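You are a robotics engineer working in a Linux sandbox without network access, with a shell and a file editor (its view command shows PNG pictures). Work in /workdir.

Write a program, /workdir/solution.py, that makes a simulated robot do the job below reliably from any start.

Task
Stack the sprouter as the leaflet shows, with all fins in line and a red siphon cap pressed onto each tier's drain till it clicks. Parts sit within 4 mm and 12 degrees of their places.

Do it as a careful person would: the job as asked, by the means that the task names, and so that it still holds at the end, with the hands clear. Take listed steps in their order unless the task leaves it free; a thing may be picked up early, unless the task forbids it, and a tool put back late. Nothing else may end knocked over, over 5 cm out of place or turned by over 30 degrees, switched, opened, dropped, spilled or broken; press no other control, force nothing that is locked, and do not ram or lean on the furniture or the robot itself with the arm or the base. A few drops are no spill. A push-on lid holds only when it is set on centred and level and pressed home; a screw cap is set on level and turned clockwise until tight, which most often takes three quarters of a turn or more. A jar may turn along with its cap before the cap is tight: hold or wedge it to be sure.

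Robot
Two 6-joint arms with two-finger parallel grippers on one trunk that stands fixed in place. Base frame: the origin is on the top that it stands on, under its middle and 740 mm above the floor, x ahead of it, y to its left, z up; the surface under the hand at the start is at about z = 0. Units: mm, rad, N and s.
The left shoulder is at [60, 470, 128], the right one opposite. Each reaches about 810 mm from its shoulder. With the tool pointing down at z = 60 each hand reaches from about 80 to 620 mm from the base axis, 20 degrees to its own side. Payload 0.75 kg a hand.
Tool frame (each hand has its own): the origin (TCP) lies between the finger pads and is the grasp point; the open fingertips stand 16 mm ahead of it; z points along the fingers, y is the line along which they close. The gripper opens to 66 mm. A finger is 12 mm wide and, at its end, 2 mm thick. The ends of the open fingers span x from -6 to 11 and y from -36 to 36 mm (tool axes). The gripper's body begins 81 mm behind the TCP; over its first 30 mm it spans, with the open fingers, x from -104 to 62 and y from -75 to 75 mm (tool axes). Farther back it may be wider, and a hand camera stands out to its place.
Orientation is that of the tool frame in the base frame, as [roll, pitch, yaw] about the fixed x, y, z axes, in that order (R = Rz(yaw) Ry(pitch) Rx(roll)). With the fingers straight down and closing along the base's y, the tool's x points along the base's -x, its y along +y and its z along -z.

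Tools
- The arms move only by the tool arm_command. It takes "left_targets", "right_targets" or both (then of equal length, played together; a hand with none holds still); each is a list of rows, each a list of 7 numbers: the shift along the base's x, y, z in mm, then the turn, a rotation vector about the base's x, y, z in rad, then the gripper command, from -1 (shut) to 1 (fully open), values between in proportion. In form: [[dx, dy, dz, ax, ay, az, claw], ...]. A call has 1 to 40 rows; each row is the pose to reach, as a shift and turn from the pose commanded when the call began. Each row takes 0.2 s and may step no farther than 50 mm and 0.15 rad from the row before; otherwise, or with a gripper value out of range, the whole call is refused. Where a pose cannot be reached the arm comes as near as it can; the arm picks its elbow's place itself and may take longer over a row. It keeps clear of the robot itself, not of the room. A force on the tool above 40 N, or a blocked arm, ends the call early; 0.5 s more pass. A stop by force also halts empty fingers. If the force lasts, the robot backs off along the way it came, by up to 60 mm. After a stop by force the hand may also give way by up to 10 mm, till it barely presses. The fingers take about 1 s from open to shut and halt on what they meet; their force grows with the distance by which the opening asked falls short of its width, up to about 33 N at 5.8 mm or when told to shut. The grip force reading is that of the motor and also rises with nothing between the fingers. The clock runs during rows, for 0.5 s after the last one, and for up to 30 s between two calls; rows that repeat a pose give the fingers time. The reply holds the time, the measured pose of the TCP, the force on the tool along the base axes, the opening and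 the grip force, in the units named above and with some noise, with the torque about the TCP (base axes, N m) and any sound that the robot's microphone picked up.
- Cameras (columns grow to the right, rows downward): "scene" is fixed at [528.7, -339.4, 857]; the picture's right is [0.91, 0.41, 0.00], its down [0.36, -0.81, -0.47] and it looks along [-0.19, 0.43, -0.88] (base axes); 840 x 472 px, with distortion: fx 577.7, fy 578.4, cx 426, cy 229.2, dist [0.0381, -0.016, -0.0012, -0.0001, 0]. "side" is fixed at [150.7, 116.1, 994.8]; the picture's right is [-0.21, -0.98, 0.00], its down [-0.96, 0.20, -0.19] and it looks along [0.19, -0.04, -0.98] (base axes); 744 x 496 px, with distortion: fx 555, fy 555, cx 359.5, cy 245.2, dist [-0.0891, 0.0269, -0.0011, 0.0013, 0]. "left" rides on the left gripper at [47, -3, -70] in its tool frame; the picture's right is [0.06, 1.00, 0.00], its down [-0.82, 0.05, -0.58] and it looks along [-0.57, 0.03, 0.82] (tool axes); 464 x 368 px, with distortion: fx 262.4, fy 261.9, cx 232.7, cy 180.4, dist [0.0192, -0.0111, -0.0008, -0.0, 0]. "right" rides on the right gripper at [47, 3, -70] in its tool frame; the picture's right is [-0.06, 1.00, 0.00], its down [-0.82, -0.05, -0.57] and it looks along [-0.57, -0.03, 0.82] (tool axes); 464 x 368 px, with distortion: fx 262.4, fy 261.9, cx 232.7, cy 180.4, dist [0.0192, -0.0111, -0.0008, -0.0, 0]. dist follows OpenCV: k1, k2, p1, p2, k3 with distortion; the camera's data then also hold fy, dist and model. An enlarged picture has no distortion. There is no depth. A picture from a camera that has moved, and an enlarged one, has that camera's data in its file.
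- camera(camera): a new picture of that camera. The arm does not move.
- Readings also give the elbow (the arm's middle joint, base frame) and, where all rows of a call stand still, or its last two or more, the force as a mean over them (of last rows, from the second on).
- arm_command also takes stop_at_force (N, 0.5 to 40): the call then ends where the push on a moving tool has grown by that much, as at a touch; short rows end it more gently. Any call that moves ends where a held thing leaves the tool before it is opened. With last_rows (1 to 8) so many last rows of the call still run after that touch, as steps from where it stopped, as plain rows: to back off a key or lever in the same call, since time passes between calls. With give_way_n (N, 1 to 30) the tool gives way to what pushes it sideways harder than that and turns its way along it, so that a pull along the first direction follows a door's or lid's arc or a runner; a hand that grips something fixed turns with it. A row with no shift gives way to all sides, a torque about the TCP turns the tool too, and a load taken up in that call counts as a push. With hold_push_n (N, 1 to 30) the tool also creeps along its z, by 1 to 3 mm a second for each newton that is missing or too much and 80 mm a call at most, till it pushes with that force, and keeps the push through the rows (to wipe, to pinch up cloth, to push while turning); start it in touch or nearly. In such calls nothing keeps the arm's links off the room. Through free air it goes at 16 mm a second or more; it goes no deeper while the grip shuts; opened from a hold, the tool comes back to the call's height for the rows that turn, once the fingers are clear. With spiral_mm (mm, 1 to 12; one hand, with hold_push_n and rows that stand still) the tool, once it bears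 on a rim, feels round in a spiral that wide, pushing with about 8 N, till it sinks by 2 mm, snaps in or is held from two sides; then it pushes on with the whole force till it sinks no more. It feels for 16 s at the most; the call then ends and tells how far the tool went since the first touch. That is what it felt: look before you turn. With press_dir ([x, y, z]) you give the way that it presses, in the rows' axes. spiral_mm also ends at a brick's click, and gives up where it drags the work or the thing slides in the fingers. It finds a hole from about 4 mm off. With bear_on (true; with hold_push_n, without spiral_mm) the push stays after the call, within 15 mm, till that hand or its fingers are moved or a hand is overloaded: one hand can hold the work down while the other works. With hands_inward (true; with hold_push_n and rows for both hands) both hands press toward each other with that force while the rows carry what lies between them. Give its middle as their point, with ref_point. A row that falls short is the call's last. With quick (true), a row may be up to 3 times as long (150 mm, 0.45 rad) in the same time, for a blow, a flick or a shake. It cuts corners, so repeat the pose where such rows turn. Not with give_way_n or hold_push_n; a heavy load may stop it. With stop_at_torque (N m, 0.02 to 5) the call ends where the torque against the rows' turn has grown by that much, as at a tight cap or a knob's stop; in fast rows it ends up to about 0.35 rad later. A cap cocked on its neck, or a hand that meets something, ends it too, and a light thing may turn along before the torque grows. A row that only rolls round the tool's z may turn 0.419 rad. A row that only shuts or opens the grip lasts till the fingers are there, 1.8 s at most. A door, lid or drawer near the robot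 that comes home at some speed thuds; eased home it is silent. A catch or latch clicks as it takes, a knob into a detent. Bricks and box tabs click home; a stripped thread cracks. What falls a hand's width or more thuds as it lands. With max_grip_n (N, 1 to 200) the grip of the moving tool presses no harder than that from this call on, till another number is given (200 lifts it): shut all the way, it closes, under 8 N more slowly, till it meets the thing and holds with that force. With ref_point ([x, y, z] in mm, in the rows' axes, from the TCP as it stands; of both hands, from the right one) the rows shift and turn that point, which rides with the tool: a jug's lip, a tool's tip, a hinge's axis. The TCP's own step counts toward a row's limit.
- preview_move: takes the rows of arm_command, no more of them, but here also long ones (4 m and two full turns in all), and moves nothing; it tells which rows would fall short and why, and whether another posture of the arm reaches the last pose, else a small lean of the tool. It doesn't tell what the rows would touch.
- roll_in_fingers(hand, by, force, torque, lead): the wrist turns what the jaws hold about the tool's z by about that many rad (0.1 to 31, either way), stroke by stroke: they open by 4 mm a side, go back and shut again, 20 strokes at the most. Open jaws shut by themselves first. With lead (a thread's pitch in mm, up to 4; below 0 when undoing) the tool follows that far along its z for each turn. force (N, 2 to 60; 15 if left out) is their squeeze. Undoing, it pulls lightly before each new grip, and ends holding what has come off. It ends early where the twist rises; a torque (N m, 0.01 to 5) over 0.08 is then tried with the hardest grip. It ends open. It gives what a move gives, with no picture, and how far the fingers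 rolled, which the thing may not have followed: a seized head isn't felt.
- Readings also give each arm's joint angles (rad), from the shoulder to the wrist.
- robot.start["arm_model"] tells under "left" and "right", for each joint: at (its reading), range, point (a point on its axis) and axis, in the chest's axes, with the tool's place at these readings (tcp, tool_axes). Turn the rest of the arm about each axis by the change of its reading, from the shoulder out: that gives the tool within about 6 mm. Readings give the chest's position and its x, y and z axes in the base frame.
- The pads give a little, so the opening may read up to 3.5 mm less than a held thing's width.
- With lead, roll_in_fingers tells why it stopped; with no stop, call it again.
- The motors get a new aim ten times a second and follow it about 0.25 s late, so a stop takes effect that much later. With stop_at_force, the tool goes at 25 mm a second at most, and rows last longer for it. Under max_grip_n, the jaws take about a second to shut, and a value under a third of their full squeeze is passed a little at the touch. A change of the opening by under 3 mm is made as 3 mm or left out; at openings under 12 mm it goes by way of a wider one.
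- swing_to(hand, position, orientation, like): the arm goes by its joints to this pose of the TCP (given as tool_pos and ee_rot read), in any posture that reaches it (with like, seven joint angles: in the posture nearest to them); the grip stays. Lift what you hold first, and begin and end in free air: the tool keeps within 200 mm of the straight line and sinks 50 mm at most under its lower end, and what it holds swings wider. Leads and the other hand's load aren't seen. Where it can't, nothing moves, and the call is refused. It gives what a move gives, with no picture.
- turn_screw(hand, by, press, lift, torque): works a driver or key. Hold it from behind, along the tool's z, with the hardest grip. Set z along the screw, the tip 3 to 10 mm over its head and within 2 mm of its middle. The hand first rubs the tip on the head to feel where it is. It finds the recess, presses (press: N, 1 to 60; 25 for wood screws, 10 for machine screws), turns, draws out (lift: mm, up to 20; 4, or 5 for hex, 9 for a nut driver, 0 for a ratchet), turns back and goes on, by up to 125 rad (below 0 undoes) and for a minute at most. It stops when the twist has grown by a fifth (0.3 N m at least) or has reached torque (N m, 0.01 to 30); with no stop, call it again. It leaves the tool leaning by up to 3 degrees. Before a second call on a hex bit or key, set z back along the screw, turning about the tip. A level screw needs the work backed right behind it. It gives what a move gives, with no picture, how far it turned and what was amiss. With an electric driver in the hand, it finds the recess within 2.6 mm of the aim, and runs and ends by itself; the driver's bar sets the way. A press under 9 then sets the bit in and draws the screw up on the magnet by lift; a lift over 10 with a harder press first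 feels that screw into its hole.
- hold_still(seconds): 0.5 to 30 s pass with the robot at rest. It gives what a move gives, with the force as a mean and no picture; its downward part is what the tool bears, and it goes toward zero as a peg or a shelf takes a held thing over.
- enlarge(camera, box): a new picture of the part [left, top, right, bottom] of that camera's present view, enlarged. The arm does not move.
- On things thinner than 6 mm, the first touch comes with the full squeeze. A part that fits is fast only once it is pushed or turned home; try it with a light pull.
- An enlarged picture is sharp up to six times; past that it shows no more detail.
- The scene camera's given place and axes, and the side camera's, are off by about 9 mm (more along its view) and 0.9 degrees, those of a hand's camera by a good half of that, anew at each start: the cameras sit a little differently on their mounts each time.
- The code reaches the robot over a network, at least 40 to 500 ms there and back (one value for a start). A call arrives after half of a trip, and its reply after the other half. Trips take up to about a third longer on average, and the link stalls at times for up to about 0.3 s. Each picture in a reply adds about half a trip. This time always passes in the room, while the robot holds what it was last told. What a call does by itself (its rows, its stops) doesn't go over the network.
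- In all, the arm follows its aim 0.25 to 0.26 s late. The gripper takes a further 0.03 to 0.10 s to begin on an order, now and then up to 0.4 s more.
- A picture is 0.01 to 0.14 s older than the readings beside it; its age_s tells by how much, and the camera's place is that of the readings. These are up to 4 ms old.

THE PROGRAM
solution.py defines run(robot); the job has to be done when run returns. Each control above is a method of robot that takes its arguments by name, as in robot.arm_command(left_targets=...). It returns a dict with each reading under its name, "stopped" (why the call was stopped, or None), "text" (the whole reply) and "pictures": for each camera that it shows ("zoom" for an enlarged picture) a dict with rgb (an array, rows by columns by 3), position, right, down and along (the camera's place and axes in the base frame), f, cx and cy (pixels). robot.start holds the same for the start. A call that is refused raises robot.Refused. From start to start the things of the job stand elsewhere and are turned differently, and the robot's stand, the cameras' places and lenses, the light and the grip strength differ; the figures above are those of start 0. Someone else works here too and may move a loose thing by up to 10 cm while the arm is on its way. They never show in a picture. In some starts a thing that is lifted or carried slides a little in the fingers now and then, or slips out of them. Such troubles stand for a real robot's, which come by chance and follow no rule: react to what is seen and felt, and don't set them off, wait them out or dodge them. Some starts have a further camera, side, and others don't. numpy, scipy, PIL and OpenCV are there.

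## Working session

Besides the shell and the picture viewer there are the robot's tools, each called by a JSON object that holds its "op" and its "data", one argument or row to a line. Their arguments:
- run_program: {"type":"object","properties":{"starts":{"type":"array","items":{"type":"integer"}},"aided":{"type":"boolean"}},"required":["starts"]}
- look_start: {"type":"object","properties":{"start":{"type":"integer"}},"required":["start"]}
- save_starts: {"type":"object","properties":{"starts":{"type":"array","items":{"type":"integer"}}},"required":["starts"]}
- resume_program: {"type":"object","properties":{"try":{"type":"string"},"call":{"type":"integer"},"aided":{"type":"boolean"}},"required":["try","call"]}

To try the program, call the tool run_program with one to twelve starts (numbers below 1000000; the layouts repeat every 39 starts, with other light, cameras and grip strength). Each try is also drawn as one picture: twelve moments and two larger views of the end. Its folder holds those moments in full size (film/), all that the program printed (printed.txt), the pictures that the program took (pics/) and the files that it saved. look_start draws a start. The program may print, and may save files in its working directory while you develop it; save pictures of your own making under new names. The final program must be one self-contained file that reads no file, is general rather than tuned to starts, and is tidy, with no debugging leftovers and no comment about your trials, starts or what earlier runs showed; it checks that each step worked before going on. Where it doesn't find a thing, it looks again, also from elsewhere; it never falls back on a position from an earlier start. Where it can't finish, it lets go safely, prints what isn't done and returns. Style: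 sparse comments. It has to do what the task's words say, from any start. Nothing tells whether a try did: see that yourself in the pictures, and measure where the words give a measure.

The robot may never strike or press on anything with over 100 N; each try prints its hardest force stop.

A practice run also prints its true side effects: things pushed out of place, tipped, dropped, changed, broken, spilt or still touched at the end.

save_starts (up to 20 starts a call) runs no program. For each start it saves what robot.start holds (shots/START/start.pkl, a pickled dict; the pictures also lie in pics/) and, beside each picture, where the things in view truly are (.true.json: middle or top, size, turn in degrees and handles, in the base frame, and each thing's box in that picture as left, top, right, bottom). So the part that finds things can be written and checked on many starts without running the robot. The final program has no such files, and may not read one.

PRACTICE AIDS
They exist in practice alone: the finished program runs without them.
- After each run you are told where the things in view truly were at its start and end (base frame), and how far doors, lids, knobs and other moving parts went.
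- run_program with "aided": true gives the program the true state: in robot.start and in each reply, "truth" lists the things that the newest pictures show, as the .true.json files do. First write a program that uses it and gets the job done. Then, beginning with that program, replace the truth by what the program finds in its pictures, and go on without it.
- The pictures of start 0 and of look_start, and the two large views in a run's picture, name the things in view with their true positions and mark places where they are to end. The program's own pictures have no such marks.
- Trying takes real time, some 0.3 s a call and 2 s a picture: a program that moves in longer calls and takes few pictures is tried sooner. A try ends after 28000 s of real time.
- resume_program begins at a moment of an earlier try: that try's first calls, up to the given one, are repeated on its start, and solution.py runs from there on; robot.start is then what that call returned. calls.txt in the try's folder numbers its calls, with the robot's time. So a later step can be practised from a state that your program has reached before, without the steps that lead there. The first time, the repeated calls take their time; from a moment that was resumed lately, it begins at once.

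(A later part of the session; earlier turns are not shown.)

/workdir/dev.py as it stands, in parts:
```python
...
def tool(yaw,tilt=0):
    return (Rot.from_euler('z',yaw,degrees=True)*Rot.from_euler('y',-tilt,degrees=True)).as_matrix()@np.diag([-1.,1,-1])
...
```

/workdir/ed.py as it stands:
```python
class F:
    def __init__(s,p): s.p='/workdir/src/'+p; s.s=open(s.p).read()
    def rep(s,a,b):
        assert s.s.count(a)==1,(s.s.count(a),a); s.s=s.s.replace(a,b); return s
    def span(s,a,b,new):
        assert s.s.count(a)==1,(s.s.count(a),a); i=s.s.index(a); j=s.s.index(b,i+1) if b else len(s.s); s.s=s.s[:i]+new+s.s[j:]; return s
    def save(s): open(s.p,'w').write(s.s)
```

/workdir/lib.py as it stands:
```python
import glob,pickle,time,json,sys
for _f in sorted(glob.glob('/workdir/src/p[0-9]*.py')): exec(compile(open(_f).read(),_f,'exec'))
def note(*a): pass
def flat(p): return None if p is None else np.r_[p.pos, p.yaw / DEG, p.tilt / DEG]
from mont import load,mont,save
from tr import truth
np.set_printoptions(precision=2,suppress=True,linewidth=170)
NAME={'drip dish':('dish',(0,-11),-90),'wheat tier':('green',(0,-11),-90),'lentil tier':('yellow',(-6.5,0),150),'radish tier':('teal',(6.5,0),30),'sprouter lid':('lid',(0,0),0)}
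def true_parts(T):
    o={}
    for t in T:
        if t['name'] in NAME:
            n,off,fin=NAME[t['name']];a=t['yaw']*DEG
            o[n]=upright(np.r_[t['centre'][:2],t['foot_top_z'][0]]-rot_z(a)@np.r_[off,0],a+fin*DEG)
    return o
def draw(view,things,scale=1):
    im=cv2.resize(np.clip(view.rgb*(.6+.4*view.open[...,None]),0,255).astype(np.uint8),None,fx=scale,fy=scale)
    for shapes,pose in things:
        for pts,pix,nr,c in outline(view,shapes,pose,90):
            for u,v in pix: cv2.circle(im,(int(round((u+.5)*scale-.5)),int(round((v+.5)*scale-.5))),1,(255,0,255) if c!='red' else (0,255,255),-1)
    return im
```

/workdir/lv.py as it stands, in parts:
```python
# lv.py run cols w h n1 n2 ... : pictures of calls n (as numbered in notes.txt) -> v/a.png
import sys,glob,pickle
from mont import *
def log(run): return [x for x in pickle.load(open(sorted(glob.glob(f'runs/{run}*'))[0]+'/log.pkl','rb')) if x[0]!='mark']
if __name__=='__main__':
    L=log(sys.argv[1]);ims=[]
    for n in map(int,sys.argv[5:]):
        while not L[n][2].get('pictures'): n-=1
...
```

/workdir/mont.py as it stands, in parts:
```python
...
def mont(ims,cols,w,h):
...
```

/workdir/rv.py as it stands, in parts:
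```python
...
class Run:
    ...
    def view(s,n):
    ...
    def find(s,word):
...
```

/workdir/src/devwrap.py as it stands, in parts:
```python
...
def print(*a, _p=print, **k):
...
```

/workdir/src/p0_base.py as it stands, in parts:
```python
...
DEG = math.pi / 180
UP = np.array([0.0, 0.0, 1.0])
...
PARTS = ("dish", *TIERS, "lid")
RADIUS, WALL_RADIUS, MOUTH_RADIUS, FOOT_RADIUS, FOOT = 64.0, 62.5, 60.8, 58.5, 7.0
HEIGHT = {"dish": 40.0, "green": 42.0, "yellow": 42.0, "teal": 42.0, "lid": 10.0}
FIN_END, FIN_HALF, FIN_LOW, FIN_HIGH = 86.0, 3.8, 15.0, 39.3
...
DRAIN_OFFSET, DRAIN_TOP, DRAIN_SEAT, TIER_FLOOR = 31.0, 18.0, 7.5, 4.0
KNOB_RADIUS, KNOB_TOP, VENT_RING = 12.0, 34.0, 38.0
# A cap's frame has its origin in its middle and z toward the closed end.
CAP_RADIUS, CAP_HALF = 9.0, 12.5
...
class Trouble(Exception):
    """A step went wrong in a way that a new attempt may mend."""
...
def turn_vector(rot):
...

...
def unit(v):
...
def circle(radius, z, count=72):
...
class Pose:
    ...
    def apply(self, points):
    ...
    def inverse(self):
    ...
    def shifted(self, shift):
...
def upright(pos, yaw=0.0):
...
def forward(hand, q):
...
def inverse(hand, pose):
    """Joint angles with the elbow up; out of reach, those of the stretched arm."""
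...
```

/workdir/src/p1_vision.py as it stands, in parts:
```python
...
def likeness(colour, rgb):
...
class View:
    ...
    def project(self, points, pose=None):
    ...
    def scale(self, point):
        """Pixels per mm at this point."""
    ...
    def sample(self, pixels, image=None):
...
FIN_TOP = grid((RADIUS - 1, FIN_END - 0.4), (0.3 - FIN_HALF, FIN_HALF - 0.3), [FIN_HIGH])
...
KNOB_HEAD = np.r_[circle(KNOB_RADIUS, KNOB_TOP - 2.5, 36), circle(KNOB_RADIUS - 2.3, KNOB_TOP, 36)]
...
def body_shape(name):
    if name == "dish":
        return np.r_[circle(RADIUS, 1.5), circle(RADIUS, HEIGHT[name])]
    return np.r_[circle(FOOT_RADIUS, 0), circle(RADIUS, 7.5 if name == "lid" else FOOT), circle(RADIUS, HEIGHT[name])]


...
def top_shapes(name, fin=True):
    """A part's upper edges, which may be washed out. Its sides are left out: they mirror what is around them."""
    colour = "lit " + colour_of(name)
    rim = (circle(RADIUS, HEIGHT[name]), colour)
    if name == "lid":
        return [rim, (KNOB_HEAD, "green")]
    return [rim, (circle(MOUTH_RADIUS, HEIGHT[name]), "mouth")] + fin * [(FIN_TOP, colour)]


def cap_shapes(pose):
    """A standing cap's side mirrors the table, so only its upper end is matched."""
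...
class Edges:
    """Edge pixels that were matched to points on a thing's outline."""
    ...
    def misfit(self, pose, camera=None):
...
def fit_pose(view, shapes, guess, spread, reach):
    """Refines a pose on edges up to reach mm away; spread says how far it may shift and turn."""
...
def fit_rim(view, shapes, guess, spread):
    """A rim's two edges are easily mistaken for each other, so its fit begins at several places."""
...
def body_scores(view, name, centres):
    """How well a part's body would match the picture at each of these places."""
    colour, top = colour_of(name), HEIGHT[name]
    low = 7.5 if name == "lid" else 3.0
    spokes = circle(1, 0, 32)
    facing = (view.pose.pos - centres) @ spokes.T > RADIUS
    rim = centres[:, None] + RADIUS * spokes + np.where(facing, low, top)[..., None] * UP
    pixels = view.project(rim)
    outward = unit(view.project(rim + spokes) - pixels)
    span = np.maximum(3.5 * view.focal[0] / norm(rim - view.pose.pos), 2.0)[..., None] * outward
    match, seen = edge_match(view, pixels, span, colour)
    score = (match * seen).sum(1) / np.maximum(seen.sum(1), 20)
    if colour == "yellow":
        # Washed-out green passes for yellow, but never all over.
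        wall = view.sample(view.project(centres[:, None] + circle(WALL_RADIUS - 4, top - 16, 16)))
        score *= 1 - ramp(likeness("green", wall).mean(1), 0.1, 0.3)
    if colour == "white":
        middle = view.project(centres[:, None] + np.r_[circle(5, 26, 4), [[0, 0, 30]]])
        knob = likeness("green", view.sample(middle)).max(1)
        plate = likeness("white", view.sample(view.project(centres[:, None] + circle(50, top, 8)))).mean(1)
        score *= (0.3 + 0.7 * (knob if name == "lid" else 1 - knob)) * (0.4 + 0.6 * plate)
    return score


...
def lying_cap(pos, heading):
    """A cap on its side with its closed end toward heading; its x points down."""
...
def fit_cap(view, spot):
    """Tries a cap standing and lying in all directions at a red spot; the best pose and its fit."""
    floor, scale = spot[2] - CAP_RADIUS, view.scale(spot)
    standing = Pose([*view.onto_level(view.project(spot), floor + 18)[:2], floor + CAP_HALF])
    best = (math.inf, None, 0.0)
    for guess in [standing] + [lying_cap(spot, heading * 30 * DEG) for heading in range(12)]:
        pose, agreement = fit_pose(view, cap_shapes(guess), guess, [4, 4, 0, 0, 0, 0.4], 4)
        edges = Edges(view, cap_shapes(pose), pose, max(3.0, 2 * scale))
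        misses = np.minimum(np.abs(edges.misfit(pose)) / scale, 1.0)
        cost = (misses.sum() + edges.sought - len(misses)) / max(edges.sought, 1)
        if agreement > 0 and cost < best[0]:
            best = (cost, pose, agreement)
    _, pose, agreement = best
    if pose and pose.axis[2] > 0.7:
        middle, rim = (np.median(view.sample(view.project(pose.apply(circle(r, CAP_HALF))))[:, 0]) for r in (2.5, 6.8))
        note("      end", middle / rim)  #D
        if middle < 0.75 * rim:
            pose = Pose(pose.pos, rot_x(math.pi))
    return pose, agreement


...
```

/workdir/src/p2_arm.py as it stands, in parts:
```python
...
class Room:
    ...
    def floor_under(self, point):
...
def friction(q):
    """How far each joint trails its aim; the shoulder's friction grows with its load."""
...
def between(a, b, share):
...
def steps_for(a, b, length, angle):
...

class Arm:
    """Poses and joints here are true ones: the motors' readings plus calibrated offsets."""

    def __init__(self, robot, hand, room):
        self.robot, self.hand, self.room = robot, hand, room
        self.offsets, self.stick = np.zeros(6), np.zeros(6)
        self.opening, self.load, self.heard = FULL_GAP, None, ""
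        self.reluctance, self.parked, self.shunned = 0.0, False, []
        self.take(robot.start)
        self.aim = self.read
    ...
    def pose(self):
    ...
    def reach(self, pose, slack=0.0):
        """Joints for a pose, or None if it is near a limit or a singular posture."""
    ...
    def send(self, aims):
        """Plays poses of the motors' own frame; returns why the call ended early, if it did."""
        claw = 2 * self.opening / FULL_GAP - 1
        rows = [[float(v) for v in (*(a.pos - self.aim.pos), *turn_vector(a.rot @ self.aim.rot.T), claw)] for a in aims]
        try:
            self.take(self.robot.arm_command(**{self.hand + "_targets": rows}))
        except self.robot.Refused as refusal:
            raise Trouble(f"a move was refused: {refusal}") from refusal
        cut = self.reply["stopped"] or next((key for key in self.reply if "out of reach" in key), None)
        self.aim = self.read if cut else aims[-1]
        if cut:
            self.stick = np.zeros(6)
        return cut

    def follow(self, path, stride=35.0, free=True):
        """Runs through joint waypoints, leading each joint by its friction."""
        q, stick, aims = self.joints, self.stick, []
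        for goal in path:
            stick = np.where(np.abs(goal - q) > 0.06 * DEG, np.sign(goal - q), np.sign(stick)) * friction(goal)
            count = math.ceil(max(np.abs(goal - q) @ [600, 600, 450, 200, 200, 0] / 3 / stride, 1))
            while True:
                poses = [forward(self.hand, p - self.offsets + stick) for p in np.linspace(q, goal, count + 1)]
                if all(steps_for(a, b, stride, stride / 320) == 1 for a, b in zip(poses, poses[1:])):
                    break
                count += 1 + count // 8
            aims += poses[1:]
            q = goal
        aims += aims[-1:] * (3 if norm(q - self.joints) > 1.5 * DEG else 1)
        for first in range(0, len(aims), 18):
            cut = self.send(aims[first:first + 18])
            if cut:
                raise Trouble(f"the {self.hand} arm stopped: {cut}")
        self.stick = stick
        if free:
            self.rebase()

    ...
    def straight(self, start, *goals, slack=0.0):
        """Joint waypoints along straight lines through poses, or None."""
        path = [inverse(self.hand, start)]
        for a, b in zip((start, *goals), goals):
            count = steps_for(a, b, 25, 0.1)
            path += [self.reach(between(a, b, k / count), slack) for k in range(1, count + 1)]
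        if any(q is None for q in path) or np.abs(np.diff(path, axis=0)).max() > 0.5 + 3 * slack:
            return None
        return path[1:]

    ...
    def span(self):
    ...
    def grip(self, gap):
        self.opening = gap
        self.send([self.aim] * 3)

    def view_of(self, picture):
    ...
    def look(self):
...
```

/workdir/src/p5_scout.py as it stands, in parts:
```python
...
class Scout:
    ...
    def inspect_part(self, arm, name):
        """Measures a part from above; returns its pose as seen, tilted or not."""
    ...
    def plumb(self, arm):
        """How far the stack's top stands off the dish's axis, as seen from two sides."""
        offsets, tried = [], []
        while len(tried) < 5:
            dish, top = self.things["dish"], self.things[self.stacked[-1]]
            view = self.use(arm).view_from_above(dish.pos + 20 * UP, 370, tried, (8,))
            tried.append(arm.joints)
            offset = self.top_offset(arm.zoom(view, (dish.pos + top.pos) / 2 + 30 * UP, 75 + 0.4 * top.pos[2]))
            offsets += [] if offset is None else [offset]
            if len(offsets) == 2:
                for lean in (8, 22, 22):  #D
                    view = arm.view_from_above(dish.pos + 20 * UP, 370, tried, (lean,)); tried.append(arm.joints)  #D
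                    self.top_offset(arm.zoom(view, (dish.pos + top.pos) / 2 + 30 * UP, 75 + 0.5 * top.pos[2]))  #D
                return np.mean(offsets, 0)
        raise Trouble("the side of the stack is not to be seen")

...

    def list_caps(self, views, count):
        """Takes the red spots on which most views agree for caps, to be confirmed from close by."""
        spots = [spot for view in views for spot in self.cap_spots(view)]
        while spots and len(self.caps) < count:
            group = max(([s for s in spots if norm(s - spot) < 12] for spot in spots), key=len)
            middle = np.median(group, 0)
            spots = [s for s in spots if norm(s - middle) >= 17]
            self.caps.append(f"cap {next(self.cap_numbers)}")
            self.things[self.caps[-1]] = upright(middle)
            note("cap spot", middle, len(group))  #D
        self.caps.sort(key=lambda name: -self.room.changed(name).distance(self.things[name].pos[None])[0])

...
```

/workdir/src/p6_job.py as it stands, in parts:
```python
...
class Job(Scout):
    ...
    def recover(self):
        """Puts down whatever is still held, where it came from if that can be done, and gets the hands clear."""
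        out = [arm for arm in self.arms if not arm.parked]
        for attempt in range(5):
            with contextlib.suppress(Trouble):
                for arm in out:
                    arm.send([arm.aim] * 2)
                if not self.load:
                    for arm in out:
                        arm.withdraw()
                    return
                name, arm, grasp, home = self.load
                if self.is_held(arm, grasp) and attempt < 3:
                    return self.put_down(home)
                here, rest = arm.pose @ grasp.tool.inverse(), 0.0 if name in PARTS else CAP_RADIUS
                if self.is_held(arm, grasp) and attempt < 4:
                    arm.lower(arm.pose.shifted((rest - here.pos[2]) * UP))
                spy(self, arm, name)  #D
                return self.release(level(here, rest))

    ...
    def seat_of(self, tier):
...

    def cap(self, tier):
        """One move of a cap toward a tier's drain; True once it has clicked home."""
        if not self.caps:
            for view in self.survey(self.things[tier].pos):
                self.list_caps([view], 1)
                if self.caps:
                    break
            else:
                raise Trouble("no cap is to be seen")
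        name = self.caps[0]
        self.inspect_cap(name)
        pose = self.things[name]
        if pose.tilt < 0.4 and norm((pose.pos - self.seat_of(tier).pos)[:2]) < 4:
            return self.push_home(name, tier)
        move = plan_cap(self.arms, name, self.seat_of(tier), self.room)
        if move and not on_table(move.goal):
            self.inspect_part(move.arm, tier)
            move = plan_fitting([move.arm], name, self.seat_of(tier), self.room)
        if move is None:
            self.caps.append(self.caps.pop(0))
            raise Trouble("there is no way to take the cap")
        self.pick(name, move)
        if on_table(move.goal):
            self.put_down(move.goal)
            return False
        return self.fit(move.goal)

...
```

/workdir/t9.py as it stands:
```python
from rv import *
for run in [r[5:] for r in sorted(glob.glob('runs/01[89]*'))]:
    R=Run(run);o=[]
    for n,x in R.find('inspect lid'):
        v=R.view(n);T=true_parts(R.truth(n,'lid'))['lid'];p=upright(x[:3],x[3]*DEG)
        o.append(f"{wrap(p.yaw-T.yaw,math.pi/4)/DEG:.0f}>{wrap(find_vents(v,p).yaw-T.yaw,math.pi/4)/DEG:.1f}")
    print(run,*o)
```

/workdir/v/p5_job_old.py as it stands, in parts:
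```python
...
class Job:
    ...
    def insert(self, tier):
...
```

```bash
cd /workdir && python3 sm.py 020 | cut -c1-150 | grep -v 'drain is not'; grep -v -e press -e '   spy' -e ' end ' -e plumb runs/020_start17/notes.txt | sed -n '18,85p' | cut -c1-150
```

```text
020_start12 g(1.0,z0,1°) y(0.7,z0,1°) t(1.2,z0,2°) l(0.6,z0,0°) F27@241 snap 26,30,18 picks 14
      [106] no spot cap 3 None
      [109] no spot cap 3 None
      [117] Trying again: a cap was not where it had been.
020_start17 g(1.2,z0,4°) y(2.1,z0,9°) t(185.2,z-103,-8°) l(248.6,z-138,-2°) F28@460 snap 30,26 picks 18
      [173] Trying again: the cap 2 has moved.
      [177] spot moved cap 2 [373.8  43.1   9. ]
      [259] pushing 0.19 [-0.8 -0.2  0.3 -0.2 -0.1 -0.2]
      [460] Trying again: a move was refused: row 1 steps farther than a row can; nothing moved.
      [475] Trying again: a move was refused: row 1 steps farther than a row can; nothing moved.
      [481] no spot cap 1 None
      [483] no spot cap 1 None
      [486] no spot cap 1 None
      [489] no spot cap 1 None
      [489] Trying again: a cap was not where it had been.
      [588] bore None
      [642] bore None
      [695] bore None
      [749] bore None
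      [782] Trying again: something is in the way of the left hand.
      [820] bore None
      [875] bore None
      [935] bore None
      [1000] bore None
      [1018] Stopped, since a step keeps failing. Not done: cap yellow, centre yellow, stack teal, cap teal, centre teal, stack lid, cen
020_start20 g(0.0,z0,0°) y(1.5,z0,-1°) t(2.0,z0,-1°) l(2.1,z0,0°) F27@421 snap 14,34,26 picks 14
020_start21 g(1.6,z0,1°) y(1.4,z0,1°) t(1.1,z0,1°) l(0.2,z0,0°) F29@387 snap 18,34,18 picks 13
[102] plan cap 2 left 1.95 [441.7 318.   20.1 158.1 160. ] [325. 150.   9.  90.  90.]
[106] confirm cap 2 [-0.3 -0.1  0. ] 0.9
[109] gripped cap 2 16.6 [-0.  -0.6 -0.8 -0.  -0.3 -0. ]
[125] lowered cap 2 -0.3 [-0.7 -1.2 -0.3 -0.2  0.3 -0.1]
[130] inspect cap 2 [326.8 148.2   9. ] [0. 1. 0.] 0.79
[130] plan cap 2 left 5.37 [326.8 154.6  20.1  89.3 135. ] [475.   50.   12.5  30.    0. ]
[135] confirm cap 2 [-0.1  1.  -0. ] 0.9
[138] gripped cap 2 17.0 [ 0.   0.4 -1.3  0.3  0.3  0.2]
[158] lowered cap 2 1.74 [ 1.2 -1.5  1.8 -0.4 -0.9  0.2]
[164] inspect cap 2 [478.1  47.1  12.5] [-0.  0.  1.] 0.96
[167] inspect green [ 259.1   52.4   32.6 -174.8    0.8] 0.85 0.53
[167] plan cap 2 left 2.66 [478.3  46.2  26.5 104.1 168. ] [289.6  55.3  53.    5.1   0. ]
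[173] confirm cap 2 [0. 0. 0.] 0.0
[173] Trying again: the cap 2 has moved.
[177] spot moved cap 2 [373.8  43.1   9. ]
[180] inspect cap 2 [377.   45.6  12.5] [-0.  0.  1.] 0.97
[183] inspect green [ 259.1   52.6   32.7 -174.7    0.7] 0.84 0.67
[183] plan cap 2 left 0.62 [373.7  45.6  26.2   0.1 180. ] [ 289.7   55.6   53.  -174.8    0. ]
[189] confirm cap 2 [-0.8 -0.   0. ] 0.93
[199] gripped cap 2 16.3 [-0.5  0.8 -0.2  0.1  0.2 -0.2]
[212] bore [-0.4 -0.3  0. ]
[224] lowered cap 2 0.05 [ 0.6 -0.9  0.2 -0.1 -0.1  0. ]
[240] inspect cap 2 [289.1  55.2  49.5] [0. 0. 1.] 0.56
[246] confirm cap 2 [0.9 0.3 0. ] 0.89
[259] pushing 0.19 [-0.8 -0.2  0.3 -0.2 -0.1 -0.2]
[273] inspect green [ 258.4   53.    33.2 -173.8    0.3] 0.71 0.82
[293] inspect yellow [441.9 142.    1.3 120.4   0.3] 0.71 0.97
[296] inspect green [ 258.5   53.1   32.9 -174.8    0.4] 0.89 0.64
[296] plan yellow left 0.34 [379.4 138.6  32.7  89.7 180. ] [ 258.2   53.2   68.  -173.8    0. ]
[300] confirm yellow [-0.5 -0.4  0. ] 0.91
[304] gripped yellow 1.6 [-0.3 -1.7 -0.5 -0.3  0.2 -0.2]
[312] peek green [-0.4 -0.5 -0. ] 0.95
[332] lowered yellow -0.6 [ 1.   0.5 -0.6 -0.  -0.4  0. ]
[337] inspect yellow [ 259.7   52.9   68.5 -175.1    0.3] 0.73 0.73
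[337] placed yellow [-1.4  0.4  0.5 -1.2  0.3]
[344] inspect cap 1 [ 415.4 -188.1    9. ] [ 0.7 -0.7 -0. ] 0.88
[344] plan cap 1 right 0.48 [ 413.1 -185.7   20.7  -46.4  180. ] [ 350. -100.    9.  -30.   90.]
[349] confirm cap 1 [ 0.1  0.  -0. ] 0.61
[352] gripped cap 1 16.3 [-1.1 -1.4 -1.4 -0.6  0.1 -0.2]
[369] lowered cap 1 0.23 [-0.6 -0.1  0.3  0.1  0.1  0.2]
[374] inspect cap 1 [ 347.7 -102.4    9. ] [ 0.9 -0.5  0. ] 0.73
[374] plan cap 1 right 3.04 [ 353.3 -105.6   20.1  -30.4  135. ] [375.   25.   12.5  90.    0. ]
[379] confirm cap 1 [ 0.4  0.3 -0. ] 0.59
[386] gripped cap 1 17.0 [0.2 0.  0.2 0.3 0.2 0.2]
[403] lowered cap 1 0.14 [ 0.1 -0.2  0.1  0.1  0.   0. ]
[409] inspect cap 1 [374.9  24.1  12.5] [ 0. -0.  1.] 0.86
[412] inspect yellow [ 260.4   53.4   68.3 -173.5    0.4] 0.74 0.89
[412] plan cap 1 right 3.03 [375.8  16.8  23.4  96.9 156. ] [241.8  78.2  88.  111.5   0. ]
[419] confirm cap 1 [ 0.2  0.3 -0. ] 1.0
[426] gripped cap 1 16.6 [ 0.6 -0.1 -0.4  0.2 -0.1 -0.2]
[441] bore [ 0.5 -0.5  0. ]
[454] lowered cap 1 1.34 [-0.6 -0.8  1.2 -0.   0.5  0.2]
[460] Trying again: a move was refused: row 1 steps farther than a row can; nothing moved.
[475] Trying again: a move was refused: row 1 steps farther than a row can; nothing moved.
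[481] no spot cap 1 None
[483] no spot cap 1 None
[486] no spot cap 1 None
[489] no spot cap 1 None
[489] Trying again: a cap was not where it had been.
[497] inspect cap 3 [ 552.4 -203.7    9. ] [ 1.   0.2 -0. ] 0.71
[497] plan cap 3 right 1.8 [ 543.8 -205.6   20.1   12.2  160. ] [ 325. -125.    9.    0.   90.]
[504] confirm cap 3 [ 0.3 -0.1 -0. ] 0.68
[507] gripped cap 3 16.3 [ 0.1 -0.1  0.2 -0.1 -0.3 -0.1]
[524] lowered cap 3 0.91 [ 1.3  2.   1.   0.3 -0.3  0.3]
[529] inspect cap 3 [ 326.  -126.4    9. ] [ 1. -0.  0.] 0.72
[529] plan cap 3 right 2.37 [ 332.4 -126.4   20.1   -0.1  135. ] [375.   25.   12.5  90.    0. ]
[534] confirm cap 3 [-0.5  0.2 -0. ] 0.7
[537] gripped cap 3 16.6 [-1.  -0.8 -1.9 -0.2  0.1  0.1]
```

```bash
cd /workdir && grep -E '^\[(22[4-9]|23.|26.|45[4-9]|46.|47.)\]' runs/020_start17/notes.txt | cut -c1-140; python3 - <<'E'
from rv import *
R=Run('020_start17')
for n in range(454,478):
    t,kw,r=R.L[n]
    if t=='arm_command':
        k=[x for x in kw if 'targets' in x][0];h=k.split('_')[0]
        print(n,h,len(kw[k]),np.array(kw[k][-1]),r[h+'_tool_pos'],r[h+'_finger_gap'],r[h+'_force'])
E
```

```text
[224] lowered cap 2 0.05 [ 0.6 -0.9  0.2 -0.1 -0.1  0. ]
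[225]       press 6 0.1 [1.5, -1.2, 9.0] 
[226]       press 10 0.09 [0.6, 1.7, 9.7] 
[227]       press 14 0.21 [0.3, 1.6, 13.8] 
[228]       press 18 0.29 [0.2, 0.6, 16.4] 
[229]       press 22 0.41 [0.6, 1.9, 19.0] 
[230]       press 26 0.41 [4.1, -3.9, 23.7] 
[231]       press 30 0.61 [3.4, -3.5, 25.8] 
[232]       press 34 0.81 [3.1, -3.0, 26.7] 
[237]    spy cap 2 [289.3  55.3  53. ] true [297.0, 56.0, 54.0] -135.0 tilt 0 [41.0, 66.0] gap 32.3
[260]       press 6 0.2 [1.5, -2.6, 10.1] 
[261]       press 10 0.3 [4.4, -4.7, 13.4] 
[262]       press 14 0.38 [-0.9, 3.0, 13.6] 
[263]       press 18 0.4 [2.7, -4.1, 19.6] 
[264]       press 22 0.5 [1.8, -2.9, 21.5] 
[265]       press 26 0.75 [-2.7, 5.4, 21.8] 
[266]       press 30 1.29 [-0.6, 1.9, 24.5] snap
[454] lowered cap 1 1.34 [-0.6 -0.8  1.2 -0.   0.5  0.2]
[455]       press 6 0.2 [-3.4, -4.3, 4.5] 
[456]       press 10 0.25 [-1.3, 2.2, 9.1] 
[457]       press 14 0.31 [0.6, 6.8, 13.7] 
[458]       press 18 0.49 [0.2, 10.6, 16.5] 
[459]       press 22 0.71 [1.8, 11.5, 20.0] 
[460]       press 26 1.98 [2.8, 16.6, 22.9] snap
[460] Trying again: a move was refused: row 1 steps farther than a row can; nothing moved.
[473]    spy cap 1 [242.2  73.7  86.6] true [248.0, 74.0, 88.0] -60.0 tilt 1 [75.0, 100.0] gap 16.6
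[475] Trying again: a move was refused: row 1 steps farther than a row can; nothing moved.
454 right 2 [ 3.4  -2.8   9.28 -0.01  0.01 -0.01 -1.  ] [247.9, 74.9, 103.0] 16.6 [-3.0, -5.2, -0.5]
455 right 3 [  1.97  -5.41 -11.02  -0.03  -0.01   0.01  -1.  ] [248.5, 73.5, 102.9] 16.6 [-3.4, -4.3, 4.5]
456 right 3 [ 1.3  -3.72 -7.22 -0.02 -0.01  0.01 -1.  ] [248.4, 73.5, 102.9] 16.6 [-1.3, 2.2, 9.1]
457 right 3 [ 1.29 -3.82 -7.11 -0.02 -0.01  0.01 -1.  ] [248.1, 73.6, 102.9] 16.6 [0.6, 6.8, 13.7]
458 right 3 [ 1.29 -3.9  -7.   -0.02 -0.01  0.01 -1.  ] [247.6, 73.3, 102.8] 16.6 [0.2, 10.6, 16.5]
459 right 3 [ 1.28 -3.99 -6.89 -0.02 -0.01  0.01 -1.  ] [247.5, 73.1, 102.7] 16.6 [1.8, 11.5, 20.0]
460 right 3 [ 1.27 -4.07 -6.77 -0.02 -0.01  0.01 -1.  ] [247.6, 73.0, 101.5] 16.6 [2.8, 16.6, 22.9]
461 right 2 [ 0.  0.  0.  0.  0.  0. -1.] [247.6, 72.9, 101.5] 16.6 [2.3, 14.4, 23.6]
462 right 2 [ 0.  0.  0.  0.  0.  0. -1.] [247.7, 72.8, 101.5] 16.6 [1.4, 13.7, 23.3]
463 right 2 [ 0.  0.  0.  0.  0.  0. -1.] [247.7, 72.7, 101.5] 16.6 [1.7, 14.4, 23.8]
464 right 2 [ 0.  0.  0.  0.  0.  0. -1.] [247.7, 72.6, 101.5] 16.6 [-2.6, 8.1, 21.4]
465 right 2 [-12.57  24.68  39.29   0.12  -0.01   0.02  -1.  ] [247.9, 72.9, 101.7] 16.6 [-3.5, -9.0, 2.7]
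466 right 2 [-0.   -0.06 -3.5  -0.   -0.   -0.   -1.  ] [247.9, 73.1, 101.6] 16.6 [-3.1, -6.3, 5.0]
467 right 4 [-0.   -0.06 -3.5  -0.   -0.   -0.   -1.  ] [247.8, 76.5, 101.7] 16.6 [3.4, 5.8, 11.6]
468 right 4 [ 0.41 -0.27 -3.62 -0.   -0.    0.   -1.  ] [247.8, 76.7, 101.7] 16.6 [2.2, 3.6, 13.3]
469 right 4 [-0.01 -0.06 -3.5  -0.    0.   -0.01 -1.  ] [247.8, 76.9, 101.6] 16.6 [1.5, 0.0, 15.6]
470 right 2 [ 12.17 -24.23 -25.18  -0.12   0.01  -0.01  -1.  ] [247.7, 72.3, 100.9] 16.6 [-4.1, 1.9, 17.9]
474 right 3 [ 0.    0.    0.    0.    0.    0.   -0.03] [252.1, 66.6, 91.3] 31.0 [-1.1, 4.8, 16.6]
475 right 2 [ 0.    0.    0.    0.    0.    0.   -0.03] [252.1, 66.5, 91.3] 31.0 [-1.2, 5.9, 16.1]
476 right 2 [0. 0. 0. 0. 0. 0. 1.] [253.9, 66.8, 93.0] 65.6 [1.1, -0.2, 1.0]
477 right 9 [ 0.08  0.52 83.74  0.02 -0.01 -0.    1.  ] [257.8, 49.5, 126.7] 65.6 [0.0, -0.4, -5.9]
```

```bash
cd /workdir && cat > q24.py <<'E'
from rv import *
import re
for run in [r[5:] for a in sys.argv[1:] for r in sorted(glob.glob(f'runs/{a}*'))]:
    R=Run(run);G=[]
    for l in R.notes:
        m=re.match(r'\[(\d+)\] plumb (\w+) \[(.*)\] ([\d.]+) ([\d.]+)',l)
        if m:
            n=int(m[1]);x=np.array(m[3].split(),float)
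            if not G or n-G[-1][-1][0]>8: G.append([])
            G[-1].append((n,m[2],x,float(m[4]),float(m[5])))
    print(run)
    for g in G:
        P={}
        for t,kw,r in R.L[:g[-1][0]+3]:
            if r.get('truth'): P.update(true_parts(r['truth']))
        d=(P[g[0][1]].pos-P['dish'].pos)
        print(f'  {g[0][0]} {g[0][1][:3]} true {d[0]:+.1f},{d[1]:+.1f} |',' '.join(f'{x[0]:+.1f},{x[1]:+.1f}({a*10:.0f},{b*10:.0f})' for n,_,x,a,b in g))
E
python3 q24.py 020
```

```text
020_start12
  252 gre true -1.0,-0.8 | -0.5,-0.6(10,9) -0.7,-0.7(10,10) -0.9,-0.9(9,10) -1.0,-0.7(8,10) -0.5,-0.4(9,10)
  425 yel true -1.5,+0.5 | -1.5,+0.5(9,10) -1.5,+0.5(10,10) -1.8,+0.2(8,10) -2.1,+0.2(7,10) -1.4,+0.6(8,10)
  635 tea true -1.8,+1.2 | -2.3,+1.0(8,10) -2.3,+1.0(8,10) -2.0,+1.3(9,10) -1.7,+1.6(8,10) -2.1,+1.4(9,10)
  672 tea true +2.2,+0.2 | +1.4,-0.3(7,10) +1.4,-0.3(8,10) +1.8,-0.0(9,10) +2.1,+0.2(8,10) +1.8,+0.1(9,10)
  740 lid true +3.3,+0.5 | +2.2,+0.6(8,7) +3.4,+0.9(9,10) +2.0,-0.5(8,9) +1.5,+0.1(6,10) +2.2,+2.0(6,8)
  777 lid true +0.3,-0.5 | -1.0,-0.2(8,8) -1.4,-1.2(8,9) +0.1,+0.2(9,10) -0.1,+1.2(6,10) -2.0,-0.1(6,9)
020_start17
  276 gre true -1.0,+0.2 | -0.8,+0.2(9,10) -0.5,+0.5(10,10) -0.1,+0.4(9,8) -0.3,+0.9(9,9) -0.7,+0.6(10,10)
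020_start20
  215 gre true +0.0,+0.0 | -0.1,-0.3(8,10) +0.3,-0.0(9,10) +0.7,-0.1(8,10) +0.5,+0.4(8,9) +0.2,+0.1(9,10)
  433 yel true +0.4,+0.6 | -0.0,+0.9(9,10) -0.5,+0.4(8,10) +0.4,+0.9(8,10) +0.4,+1.2(7,10) -0.5,+0.7(8,10)
  648 tea true -1.0,+1.1 | -2.1,+0.1(7,10) -1.5,+0.8(8,10) -1.1,+1.0(7,10) +0.3,+1.2(8,9) -2.3,+0.7(7,10)
  716 lid true +3.1,+0.9 | +3.5,+2.2(9,9) +1.6,+0.7(9,9) +1.3,-1.3(9,6) +6.6,+2.5(7,8) +6.7,+0.8(5,9)
  753 lid true +2.1,-0.1 | +0.1,-0.1(8,8) +2.5,+0.6(9,10) +4.1,-0.6(8,10) -1.1,-0.5(6,9) +0.4,+0.8(6,9)
020_start21
  228 gre true -0.0,-0.8 | -0.1,-0.3(8,10) -0.1,-0.1(9,10) +0.2,-0.1(10,9) -0.0,+0.0(9,10) -0.2,-0.1(9,10)
  398 yel true +0.6,+2.2 | -0.1,+2.7(8,10) +0.2,+2.8(10,9) -0.2,+2.5(7,10) -0.4,+2.7(8,10) -0.0,+2.8(8,10)
  432 yel true +1.6,+1.2 | +0.4,+1.7(7,10) +0.6,+1.9(10,10) +0.7,+1.9(9,8) +0.7,+2.0(8,9) +0.2,+1.9(8,10)
  623 tea true +0.7,+1.8 | +0.8,+1.5(8,10) +0.6,+1.8(8,10) +0.9,+2.0(9,10) +1.3,+2.0(7,8) +0.6,+1.8(8,10)
  677 lid true +0.0,-0.2 | -0.5,-0.8(8,9) -1.1,-0.5(8,9) +1.7,-1.3(8,10) +0.8,-2.5(6,10) -0.9,-1.7(6,9)
```

```bash
cd /workdir && for r in 12 20 21; do echo $r; grep -E 'plan|confirm|gripped|lowered|placed|inspect' runs/020_start$r/notes.txt | grep -v cap | awk -F'[][]' -v r=$r '(r==12&&$2>620)||(r==20&&$2>650)||(r==21&&$2>380&&$2<440)' | cut -c1-130; done
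cat > t10.py <<'E'
from rv import *
import lib
def variant(k):
    def ts(name,fin=True):
        lo,hi,R=k
        return [(np.r_[circle(R,lo),circle(R,hi)],'lit white'),(KNOB_HEAD,'green')]
    return ts
V=[]
for run in ('020_start12','020_start20','020_start21'):
    R=Run(run)
    for n,x in R.find('plumb lid'):
        P={}
        for t,kw,r in R.L[:n+15]:
            if r.get('truth'): P.update(true_parts(r['truth']))
        v=R.view(n);p=[x for m,x in R.find('inspect lid') if m<n][-1];g=upright([p[0],p[1],138]);
        up,_=fit_rim(v,top_shapes('lid'),g,[3,3,0,0,0,0]);V.append((run,n,v,g,up.pos-x[:3],P['lid'].pos-P['dish'].pos))
for k in ((10,10,64),(7.5,10,64),(7,10,64),(7,9,64),(6,9,64),(7,10,63.5)):
    for sh in (slice(0,1),slice(0,2),slice(1,2)):
        E=[];Fs=[]
        for run,n,v,g,low,T in V:
            up,f=fit_rim(v,variant(k)('lid')[sh],g,[3,3,0,0,0,0]);e=(up.pos-low-T)[:2];u=unit((g.pos-v.pose.pos)[:2]);E.append([e@u,e@[u[1],-u[0]]]);Fs.append(f)
        print(k,sh.start,sh.stop,'along/across mean',np.mean(E,0),'sd',np.std(E,0),'fit',round(np.mean(Fs),2))
E
python3 t10.py
```

```text
12
[632] inspect teal [296.6  83.3 103.  168.1   0.4] 0.77 0.8
[649] plan teal left 0.0 [ 358.3   73.5  135.7 -101.9  180. ] None
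[654] confirm teal [ 0.1  0.4 -0. ] 0.77
[664] gripped teal 1.6 [ 0.7 -1.1  1.3 -0.  -0.1 -0. ]
[669] inspect teal [300.1  82.2 102.7 168.5   0.5] 0.78 0.87
[689] inspect lid [461.9 -28.6   0.3  -2.2   0.3] 0.92 1
[692] inspect teal [300.9  81.6 102.9 168.1   0.3] 0.8 0.55
[692] plan lid left 3.74 [459.8 -26.5  32.8 132.8 152. ] [300.8  81.6 138.  -12.9   0. ]
[697] confirm lid [-0.4 -0.4  0.1] 0.81
[708] gripped lid 22.7 [ 0.7 -0.9  3.5 -0.1 -0.2 -0.2]
[730] lowered lid -0.49 [ 0.4  0.2 -0.5 -0.1 -0.2 -0.2]
[735] inspect lid [301.9  81.6 137.2 -13.1   0.4] 0.93 1
[735] placed lid [ 1.1  0.3 -0.8 -0.3  0.4]
[755] plan lid left 0.77 [302.6  78.7 170.7 106.9 180. ] None
[759] confirm lid [-0.5 -0.3 -0.7] 0.9
[769] gripped lid 22.4 [-0.1 -0.4  0.3 -0.  -0.  -0.2]
[774] inspect lid [298.3  80.7 137.3 -13.1   0.5] 0.95 1
20
[667] inspect lid [483.7 -19.9  -1.8 -12.2   0.2] 0.9 1
[670] inspect teal [ 253.2  110.7  101.6 -175.5    0.3] 0.72 0.99
[670] plan lid left 3.92 [481.1 -16.9  32.8 122.8 152. ] [253.4 111.1 138.  -39.7   0. ]
[676] confirm lid [ 0.8 -0.3 -2.3] 0.79
[684] gripped lid 22.4 [-0.4 -0.7 -0.5 -0.4  0.3 -0.1]
[706] lowered lid -1.25 [ 0.2 -0.2 -1.2 -0.1 -0.1 -0. ]
[711] inspect lid [257.9 110.  136.5 -39.7   0.2] 0.96 1
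[711] placed lid [ 4.2  2.1 -1.5  0.   0.2]
[731] plan lid left 0.77 [260.3 108.6 170.7 140.3 180. ] None
[735] confirm lid [ 0.1 -0.8 -1.8] 0.89
[745] gripped lid 22.4 [ 0.6  0.1  0.7 -0.1 -0.1  0.3]
[750] inspect lid [256.3 108.6 136.2 -39.6   0.4] 0.9 1
21
[395] inspect yellow [ 285.9   48.9   68.5 -179.2    0.2] 0.85 0.76
[413] plan yellow left 0.0 [304.3 108.5 100.7 165.8 180. ] None
[417] confirm yellow [-0.3  0.7  0. ] 0.79
[424] gripped yellow 1.6 [ 0.4  1.1  0.3  0.  -0.2  0.2]
[429] inspect yellow [ 286.3   48.4   68.7 -178.7    0.1] 0.8 0.75
(10, 10, 64) 0 1 along/across mean [-2.54  0.4 ] sd [1.39 0.68] fit 0.84
(10, 10, 64) 0 2 along/across mean [-1.66  0.36] sd [0.84 0.74] fit 0.74
(10, 10, 64) 1 2 along/across mean [-1.58  0.37] sd [0.87 0.91] fit 0.74
(7.5, 10, 64) 0 1 along/across mean [-0.75  0.42] sd [0.79 0.73] fit 0.86
(7.5, 10, 64) 0 2 along/across mean [-1.21  0.36] sd [0.72 0.86] fit 0.76
(7.5, 10, 64) 1 2 along/across mean [-1.58  0.37] sd [0.87 0.91] fit 0.74
(7, 10, 64) 0 1 along/across mean [-0.34  0.42] sd [0.71 0.74] fit 0.82
(7, 10, 64) 0 2 along/across mean [-1.18  0.32] sd [0.77 0.85] fit 0.71
(7, 10, 64) 1 2 along/across mean [-1.58  0.37] sd [0.87 0.91] fit 0.74
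(7, 9, 64) 0 1 along/across mean [-0.23  0.38] sd [0.67 0.69] fit 0.94
(7, 9, 64) 0 2 along/across mean [-0.45  0.39] sd [0.61 0.72] fit 0.71
(7, 9, 64) 1 2 along/across mean [-1.58  0.37] sd [0.87 0.91] fit 0.74
(6, 9, 64) 0 1 along/across mean [0.49 0.37] sd [0.59 0.7 ] fit 0.93
(6, 9, 64) 0 2 along/across mean [0.08 0.36] sd [0.74 0.7 ] fit 0.61
(6, 9, 64) 1 2 along/across mean [-1.58  0.37] sd [0.87 0.91] fit 0.74
(7, 10, 63.5) 0 1 along/across mean [-0.86  0.39] sd [0.68 0.72] fit 0.94
(7, 10, 63.5) 0 2 along/across mean [-1.08  0.37] sd [0.67 0.74] fit 0.82
(7, 10, 63.5) 1 2 along/across mean [-1.58  0.37] sd [0.87 0.91] fit 0.74
```

```bash
cd /workdir && cat > t11.py <<'E'
from rv import *
V=[]
for run in [r[5:] for r in sorted(glob.glob('runs/019*')+glob.glob('runs/020*'))]:
    R=Run(run);I=list(R.find('inspect lid'))
    for w in ('inspect lid','confirm lid','plumb lid'):
        for n,x in R.find(w):
            if w[0]=='c' and x[-1]<.5: continue
            p=[x for m,x in I if m<=n][-1];V.append((w[0],R.view(n),upright([p[0],p[1],0 if p[2]<20 else 138])))
def shapes(lo,hi,kr,kt,ch,cr): return [(np.r_[circle(64,lo),circle(64,hi)],'lit white'),(np.r_[circle(kr,kt-ch,36),circle(kr-cr,kt,36)],'green')]
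P=[fit_rim(v,shapes(7,9,12,33,2.5,2.3),g,[3,3,3,0,0,0])[0] for w,v,g in V]
def cost(k):
    C=[];Z=[]
    for (w,v,g),p in zip(V,P):
        s=shapes(*k);q,f=fit_pose(v,s,p,[3,3,3,0,0,0],1.5);c=[]
        for one in s:
            e=Edges(v,[one],q,3);r=np.minimum(np.abs(e.misfit(q))/v.scale(q.pos),.8);c.append(r.mean() if len(r) else .8)
        C.append(c);Z.append(q.pos[2]-g.pos[2])
    Z=np.array(Z);W=np.array([w for w,_,_ in V])
    return np.mean(C,0),[round(Z[W==w].mean(),1) for w in 'icp']
k=np.array([7,9,12,33,2.5,2.3]);best=cost(k);print(len(V),best)
for step in (.6,.6,.3):
    for j in range(6):
        for s in (step,-step):
            t=k.copy();t[j]+=s;c=cost(t)
            if c[0].sum()<best[0].sum(): k,best=t,c;break
    print(k,best,flush=True)
E
timeout 570 python3 t11.py
```

```text
68 (array([0.14, 0.19]), [np.float64(0.1), np.float64(-0.2), np.float64(0.1)])
[ 7.   9.  12.  33.   2.5  2.3] (array([0.14, 0.19]), [np.float64(0.1), np.float64(-0.2), np.float64(0.1)])
[ 7.   9.  12.  33.   2.5  2.3] (array([0.14, 0.19]), [np.float64(0.1), np.float64(-0.2), np.float64(0.1)])
[ 6.7  9.  12.  33.   2.5  2.6] (array([0.14, 0.19]), [np.float64(0.0), np.float64(-0.2), np.float64(0.0)])
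```

```bash
cd /workdir && python3 lv.py 020_start17 4 400 320 481 483 486 489
```

```text
4
```

View /workdir/v/a.png

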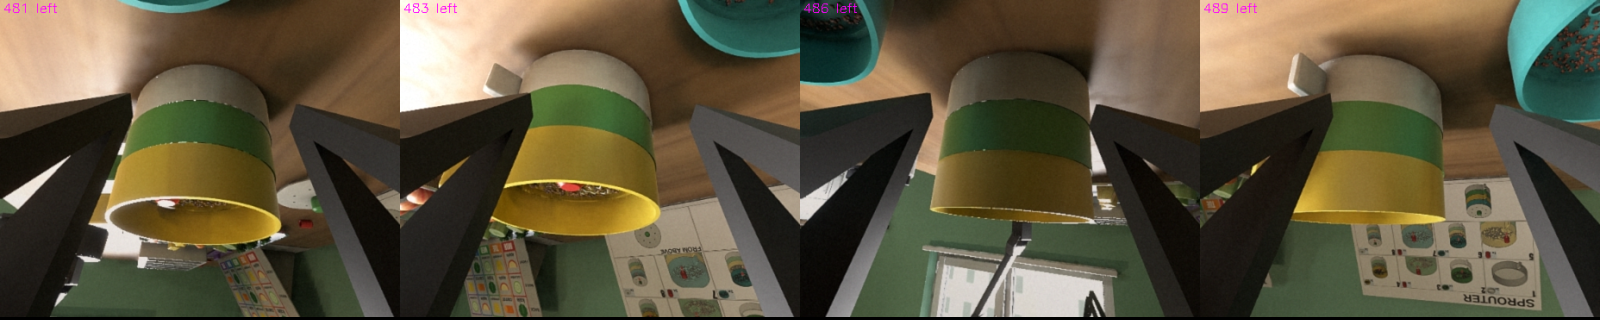

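```bash
cd /workdir && cat > /tmp/e2.py <<'E'
import sys; sys.path.insert(0,'/workdir')
from ed import F
F('p0_base.py').rep('"lid": 10.0','"lid": 9.0').rep('12.0, 34.0, 38.0','12.0, 33.0, 38.0').save()
f=F('p1_vision.py')
f.rep('circle(RADIUS, 7.5 if name == "lid" else FOOT), circle','circle(RADIUS, FOOT), circle')
f.rep('low = 7.5 if name == "lid" else 3.0','low = FOOT if name == "lid" else 3.0')
f.rep('''    rim = (circle(RADIUS, HEIGHT[name]), colour)
    if name == "lid":
        return [rim, (KNOB_HEAD, "green")]
    return [rim, (circle(MOUTH_RADIUS, HEIGHT[name]), "mouth")] + fin * [(FIN_TOP, colour)]
''','''    rim = circle(RADIUS, HEIGHT[name])
    if name == "lid":
        return [(np.r_[rim, circle(RADIUS, FOOT)], colour), (KNOB_HEAD, "green")]
    return [(rim, colour), (circle(MOUTH_RADIUS, HEIGHT[name]), "mouth")] + fin * [(FIN_TOP, colour)]
''')
f.rep('''    for guess in [standing] + [lying_cap(spot, heading * 30 * DEG) for heading in range(12)]:
        pose, agreement = fit_pose(view, cap_shapes(guess), guess, [4, 4, 0, 0, 0, 0.4], 4)
''','''    for guess in [standing] + [lying_cap(spot, heading * 30 * DEG) for heading in range(12)]:
        raised = 2.0 if floor and guess is standing else 0.0
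        pose, agreement = fit_pose(view, cap_shapes(guess), guess.shifted(raised * UP), [4, 4, raised, 0, 0, 0.4], 4)
''')
f.save()
f=F('p2_arm.py')
f.rep('''        rows = [[float(v) for v in (*(a.pos - self.aim.pos), *turn_vector(a.rot @ self.aim.rot.T), claw)] for a in aims]
''','''        poses = [pose for a, b in zip([self.aim, *aims], aims) for pose in line(a, b, 45, 0.135)]
        rows = [[float(v) for v in (*(p.pos - self.aim.pos), *turn_vector(p.rot @ self.aim.rot.T), claw)] for p in poses]
''')
f.rep('''class Arm:
''','''def line(a, b, length, angle):
    count = steps_for(a, b, length, angle)
    return [between(a, b, (k + 1) / count) for k in range(count)]


class Arm:
''')
f.rep('''        for a, b in zip((start, *goals), goals):
            count = steps_for(a, b, 25, 0.1)
            path += [self.reach(between(a, b, k / count), slack) for k in range(1, count + 1)]
''','''        path += [self.reach(pose, slack) for a, b in zip((start, *goals), goals) for pose in line(a, b, 25, 0.1)]
''')
f.rep('''        q, stick, aims = self.joints, self.stick, []
        for goal in path:
            stick = np.where(np.abs(goal - q) > 0.06 * DEG, np.sign(goal - q), np.sign(stick)) * friction(goal)
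''','''        q, aims = self.joints, []
        for goal in path:
            stick = (np.abs(goal - q) > 0.06 * DEG) * np.sign(goal - q) * friction(goal)
''')
f.rep('''        self.opening = gap
        self.send([self.aim] * 3)
''','''        """Works the fingers with no lead on the joints, so that friction holds them still."""
        self.opening, q = gap, inverse(self.hand, self.aim) - self.stick
        self.stick = np.zeros(6)
        self.send([forward(self.hand, q)] * 3)
''')
f.save()
f=F('p5_scout.py')
f.span('''                for lean in (8, 22, 22):  #D''','''                return np.mean(offsets''','')
f.rep('''            self.caps.append(f"cap {next(self.cap_numbers)}")
            self.things[self.caps[-1]] = upright(middle)
''','''            self.add_cap(middle)
''')
f.rep('''    def list_caps(self, views, count):
''','''    def add_cap(self, spot):
        self.caps.insert(0, f"cap {next(self.cap_numbers)}")
        self.things[self.caps[0]] = upright(spot)

    def list_caps(self, views, count):
''')
f.save()
f=F('p6_job.py')
f.rep('''            self.inspect_part(move.arm, tier)
            move = plan_fitting''','''            self.inspect_part(move.arm, tier)
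            self.check_drain(move.arm, tier)
            move = plan_fitting''')
f.rep('''    def cap(self, tier):
''','''    def check_drain(self, arm, tier):
        view, seat = arm.look(), self.seat_of(tier)
        if likeness("red", view.sample(view.project(seat.apply(circle(4, CAP_HALF, 8))))).mean() > 0.5:
            self.add_cap(seat.pos)
            raise Trouble("a cap is on the drain already")

    def cap(self, tier):
''')
f.rep('''                here, rest = arm.pose @ grasp.tool.inverse(), 0.0 if name in PARTS else CAP_RADIUS
''','''                here = arm.pose @ grasp.tool.inverse()
                rest = self.room.floor_under(here.pos) + (0 if name in PARTS else CAP_RADIUS)
''')
f.save()
E
python3 /tmp/e2.py && ./build.sh dev && python3 t9.py | head -3; grep -n "def body_scores" -A3 src/p1_vision.py | head -5
```

```text
1868 solution.py
018_start0 -1>-0.3 1>0.1
018_start14 0>0.4 0>0.3 0>0.4 1>0.4
018_start18 0>0.3 -0>-0.2
250:def body_scores(view, name, centres):
251-    """How well a part's body would match the picture at each of these places."""
252-    colour, top = colour_of(name), HEIGHT[name]
253-    low = FOOT if name == "lid" else 3.0
```

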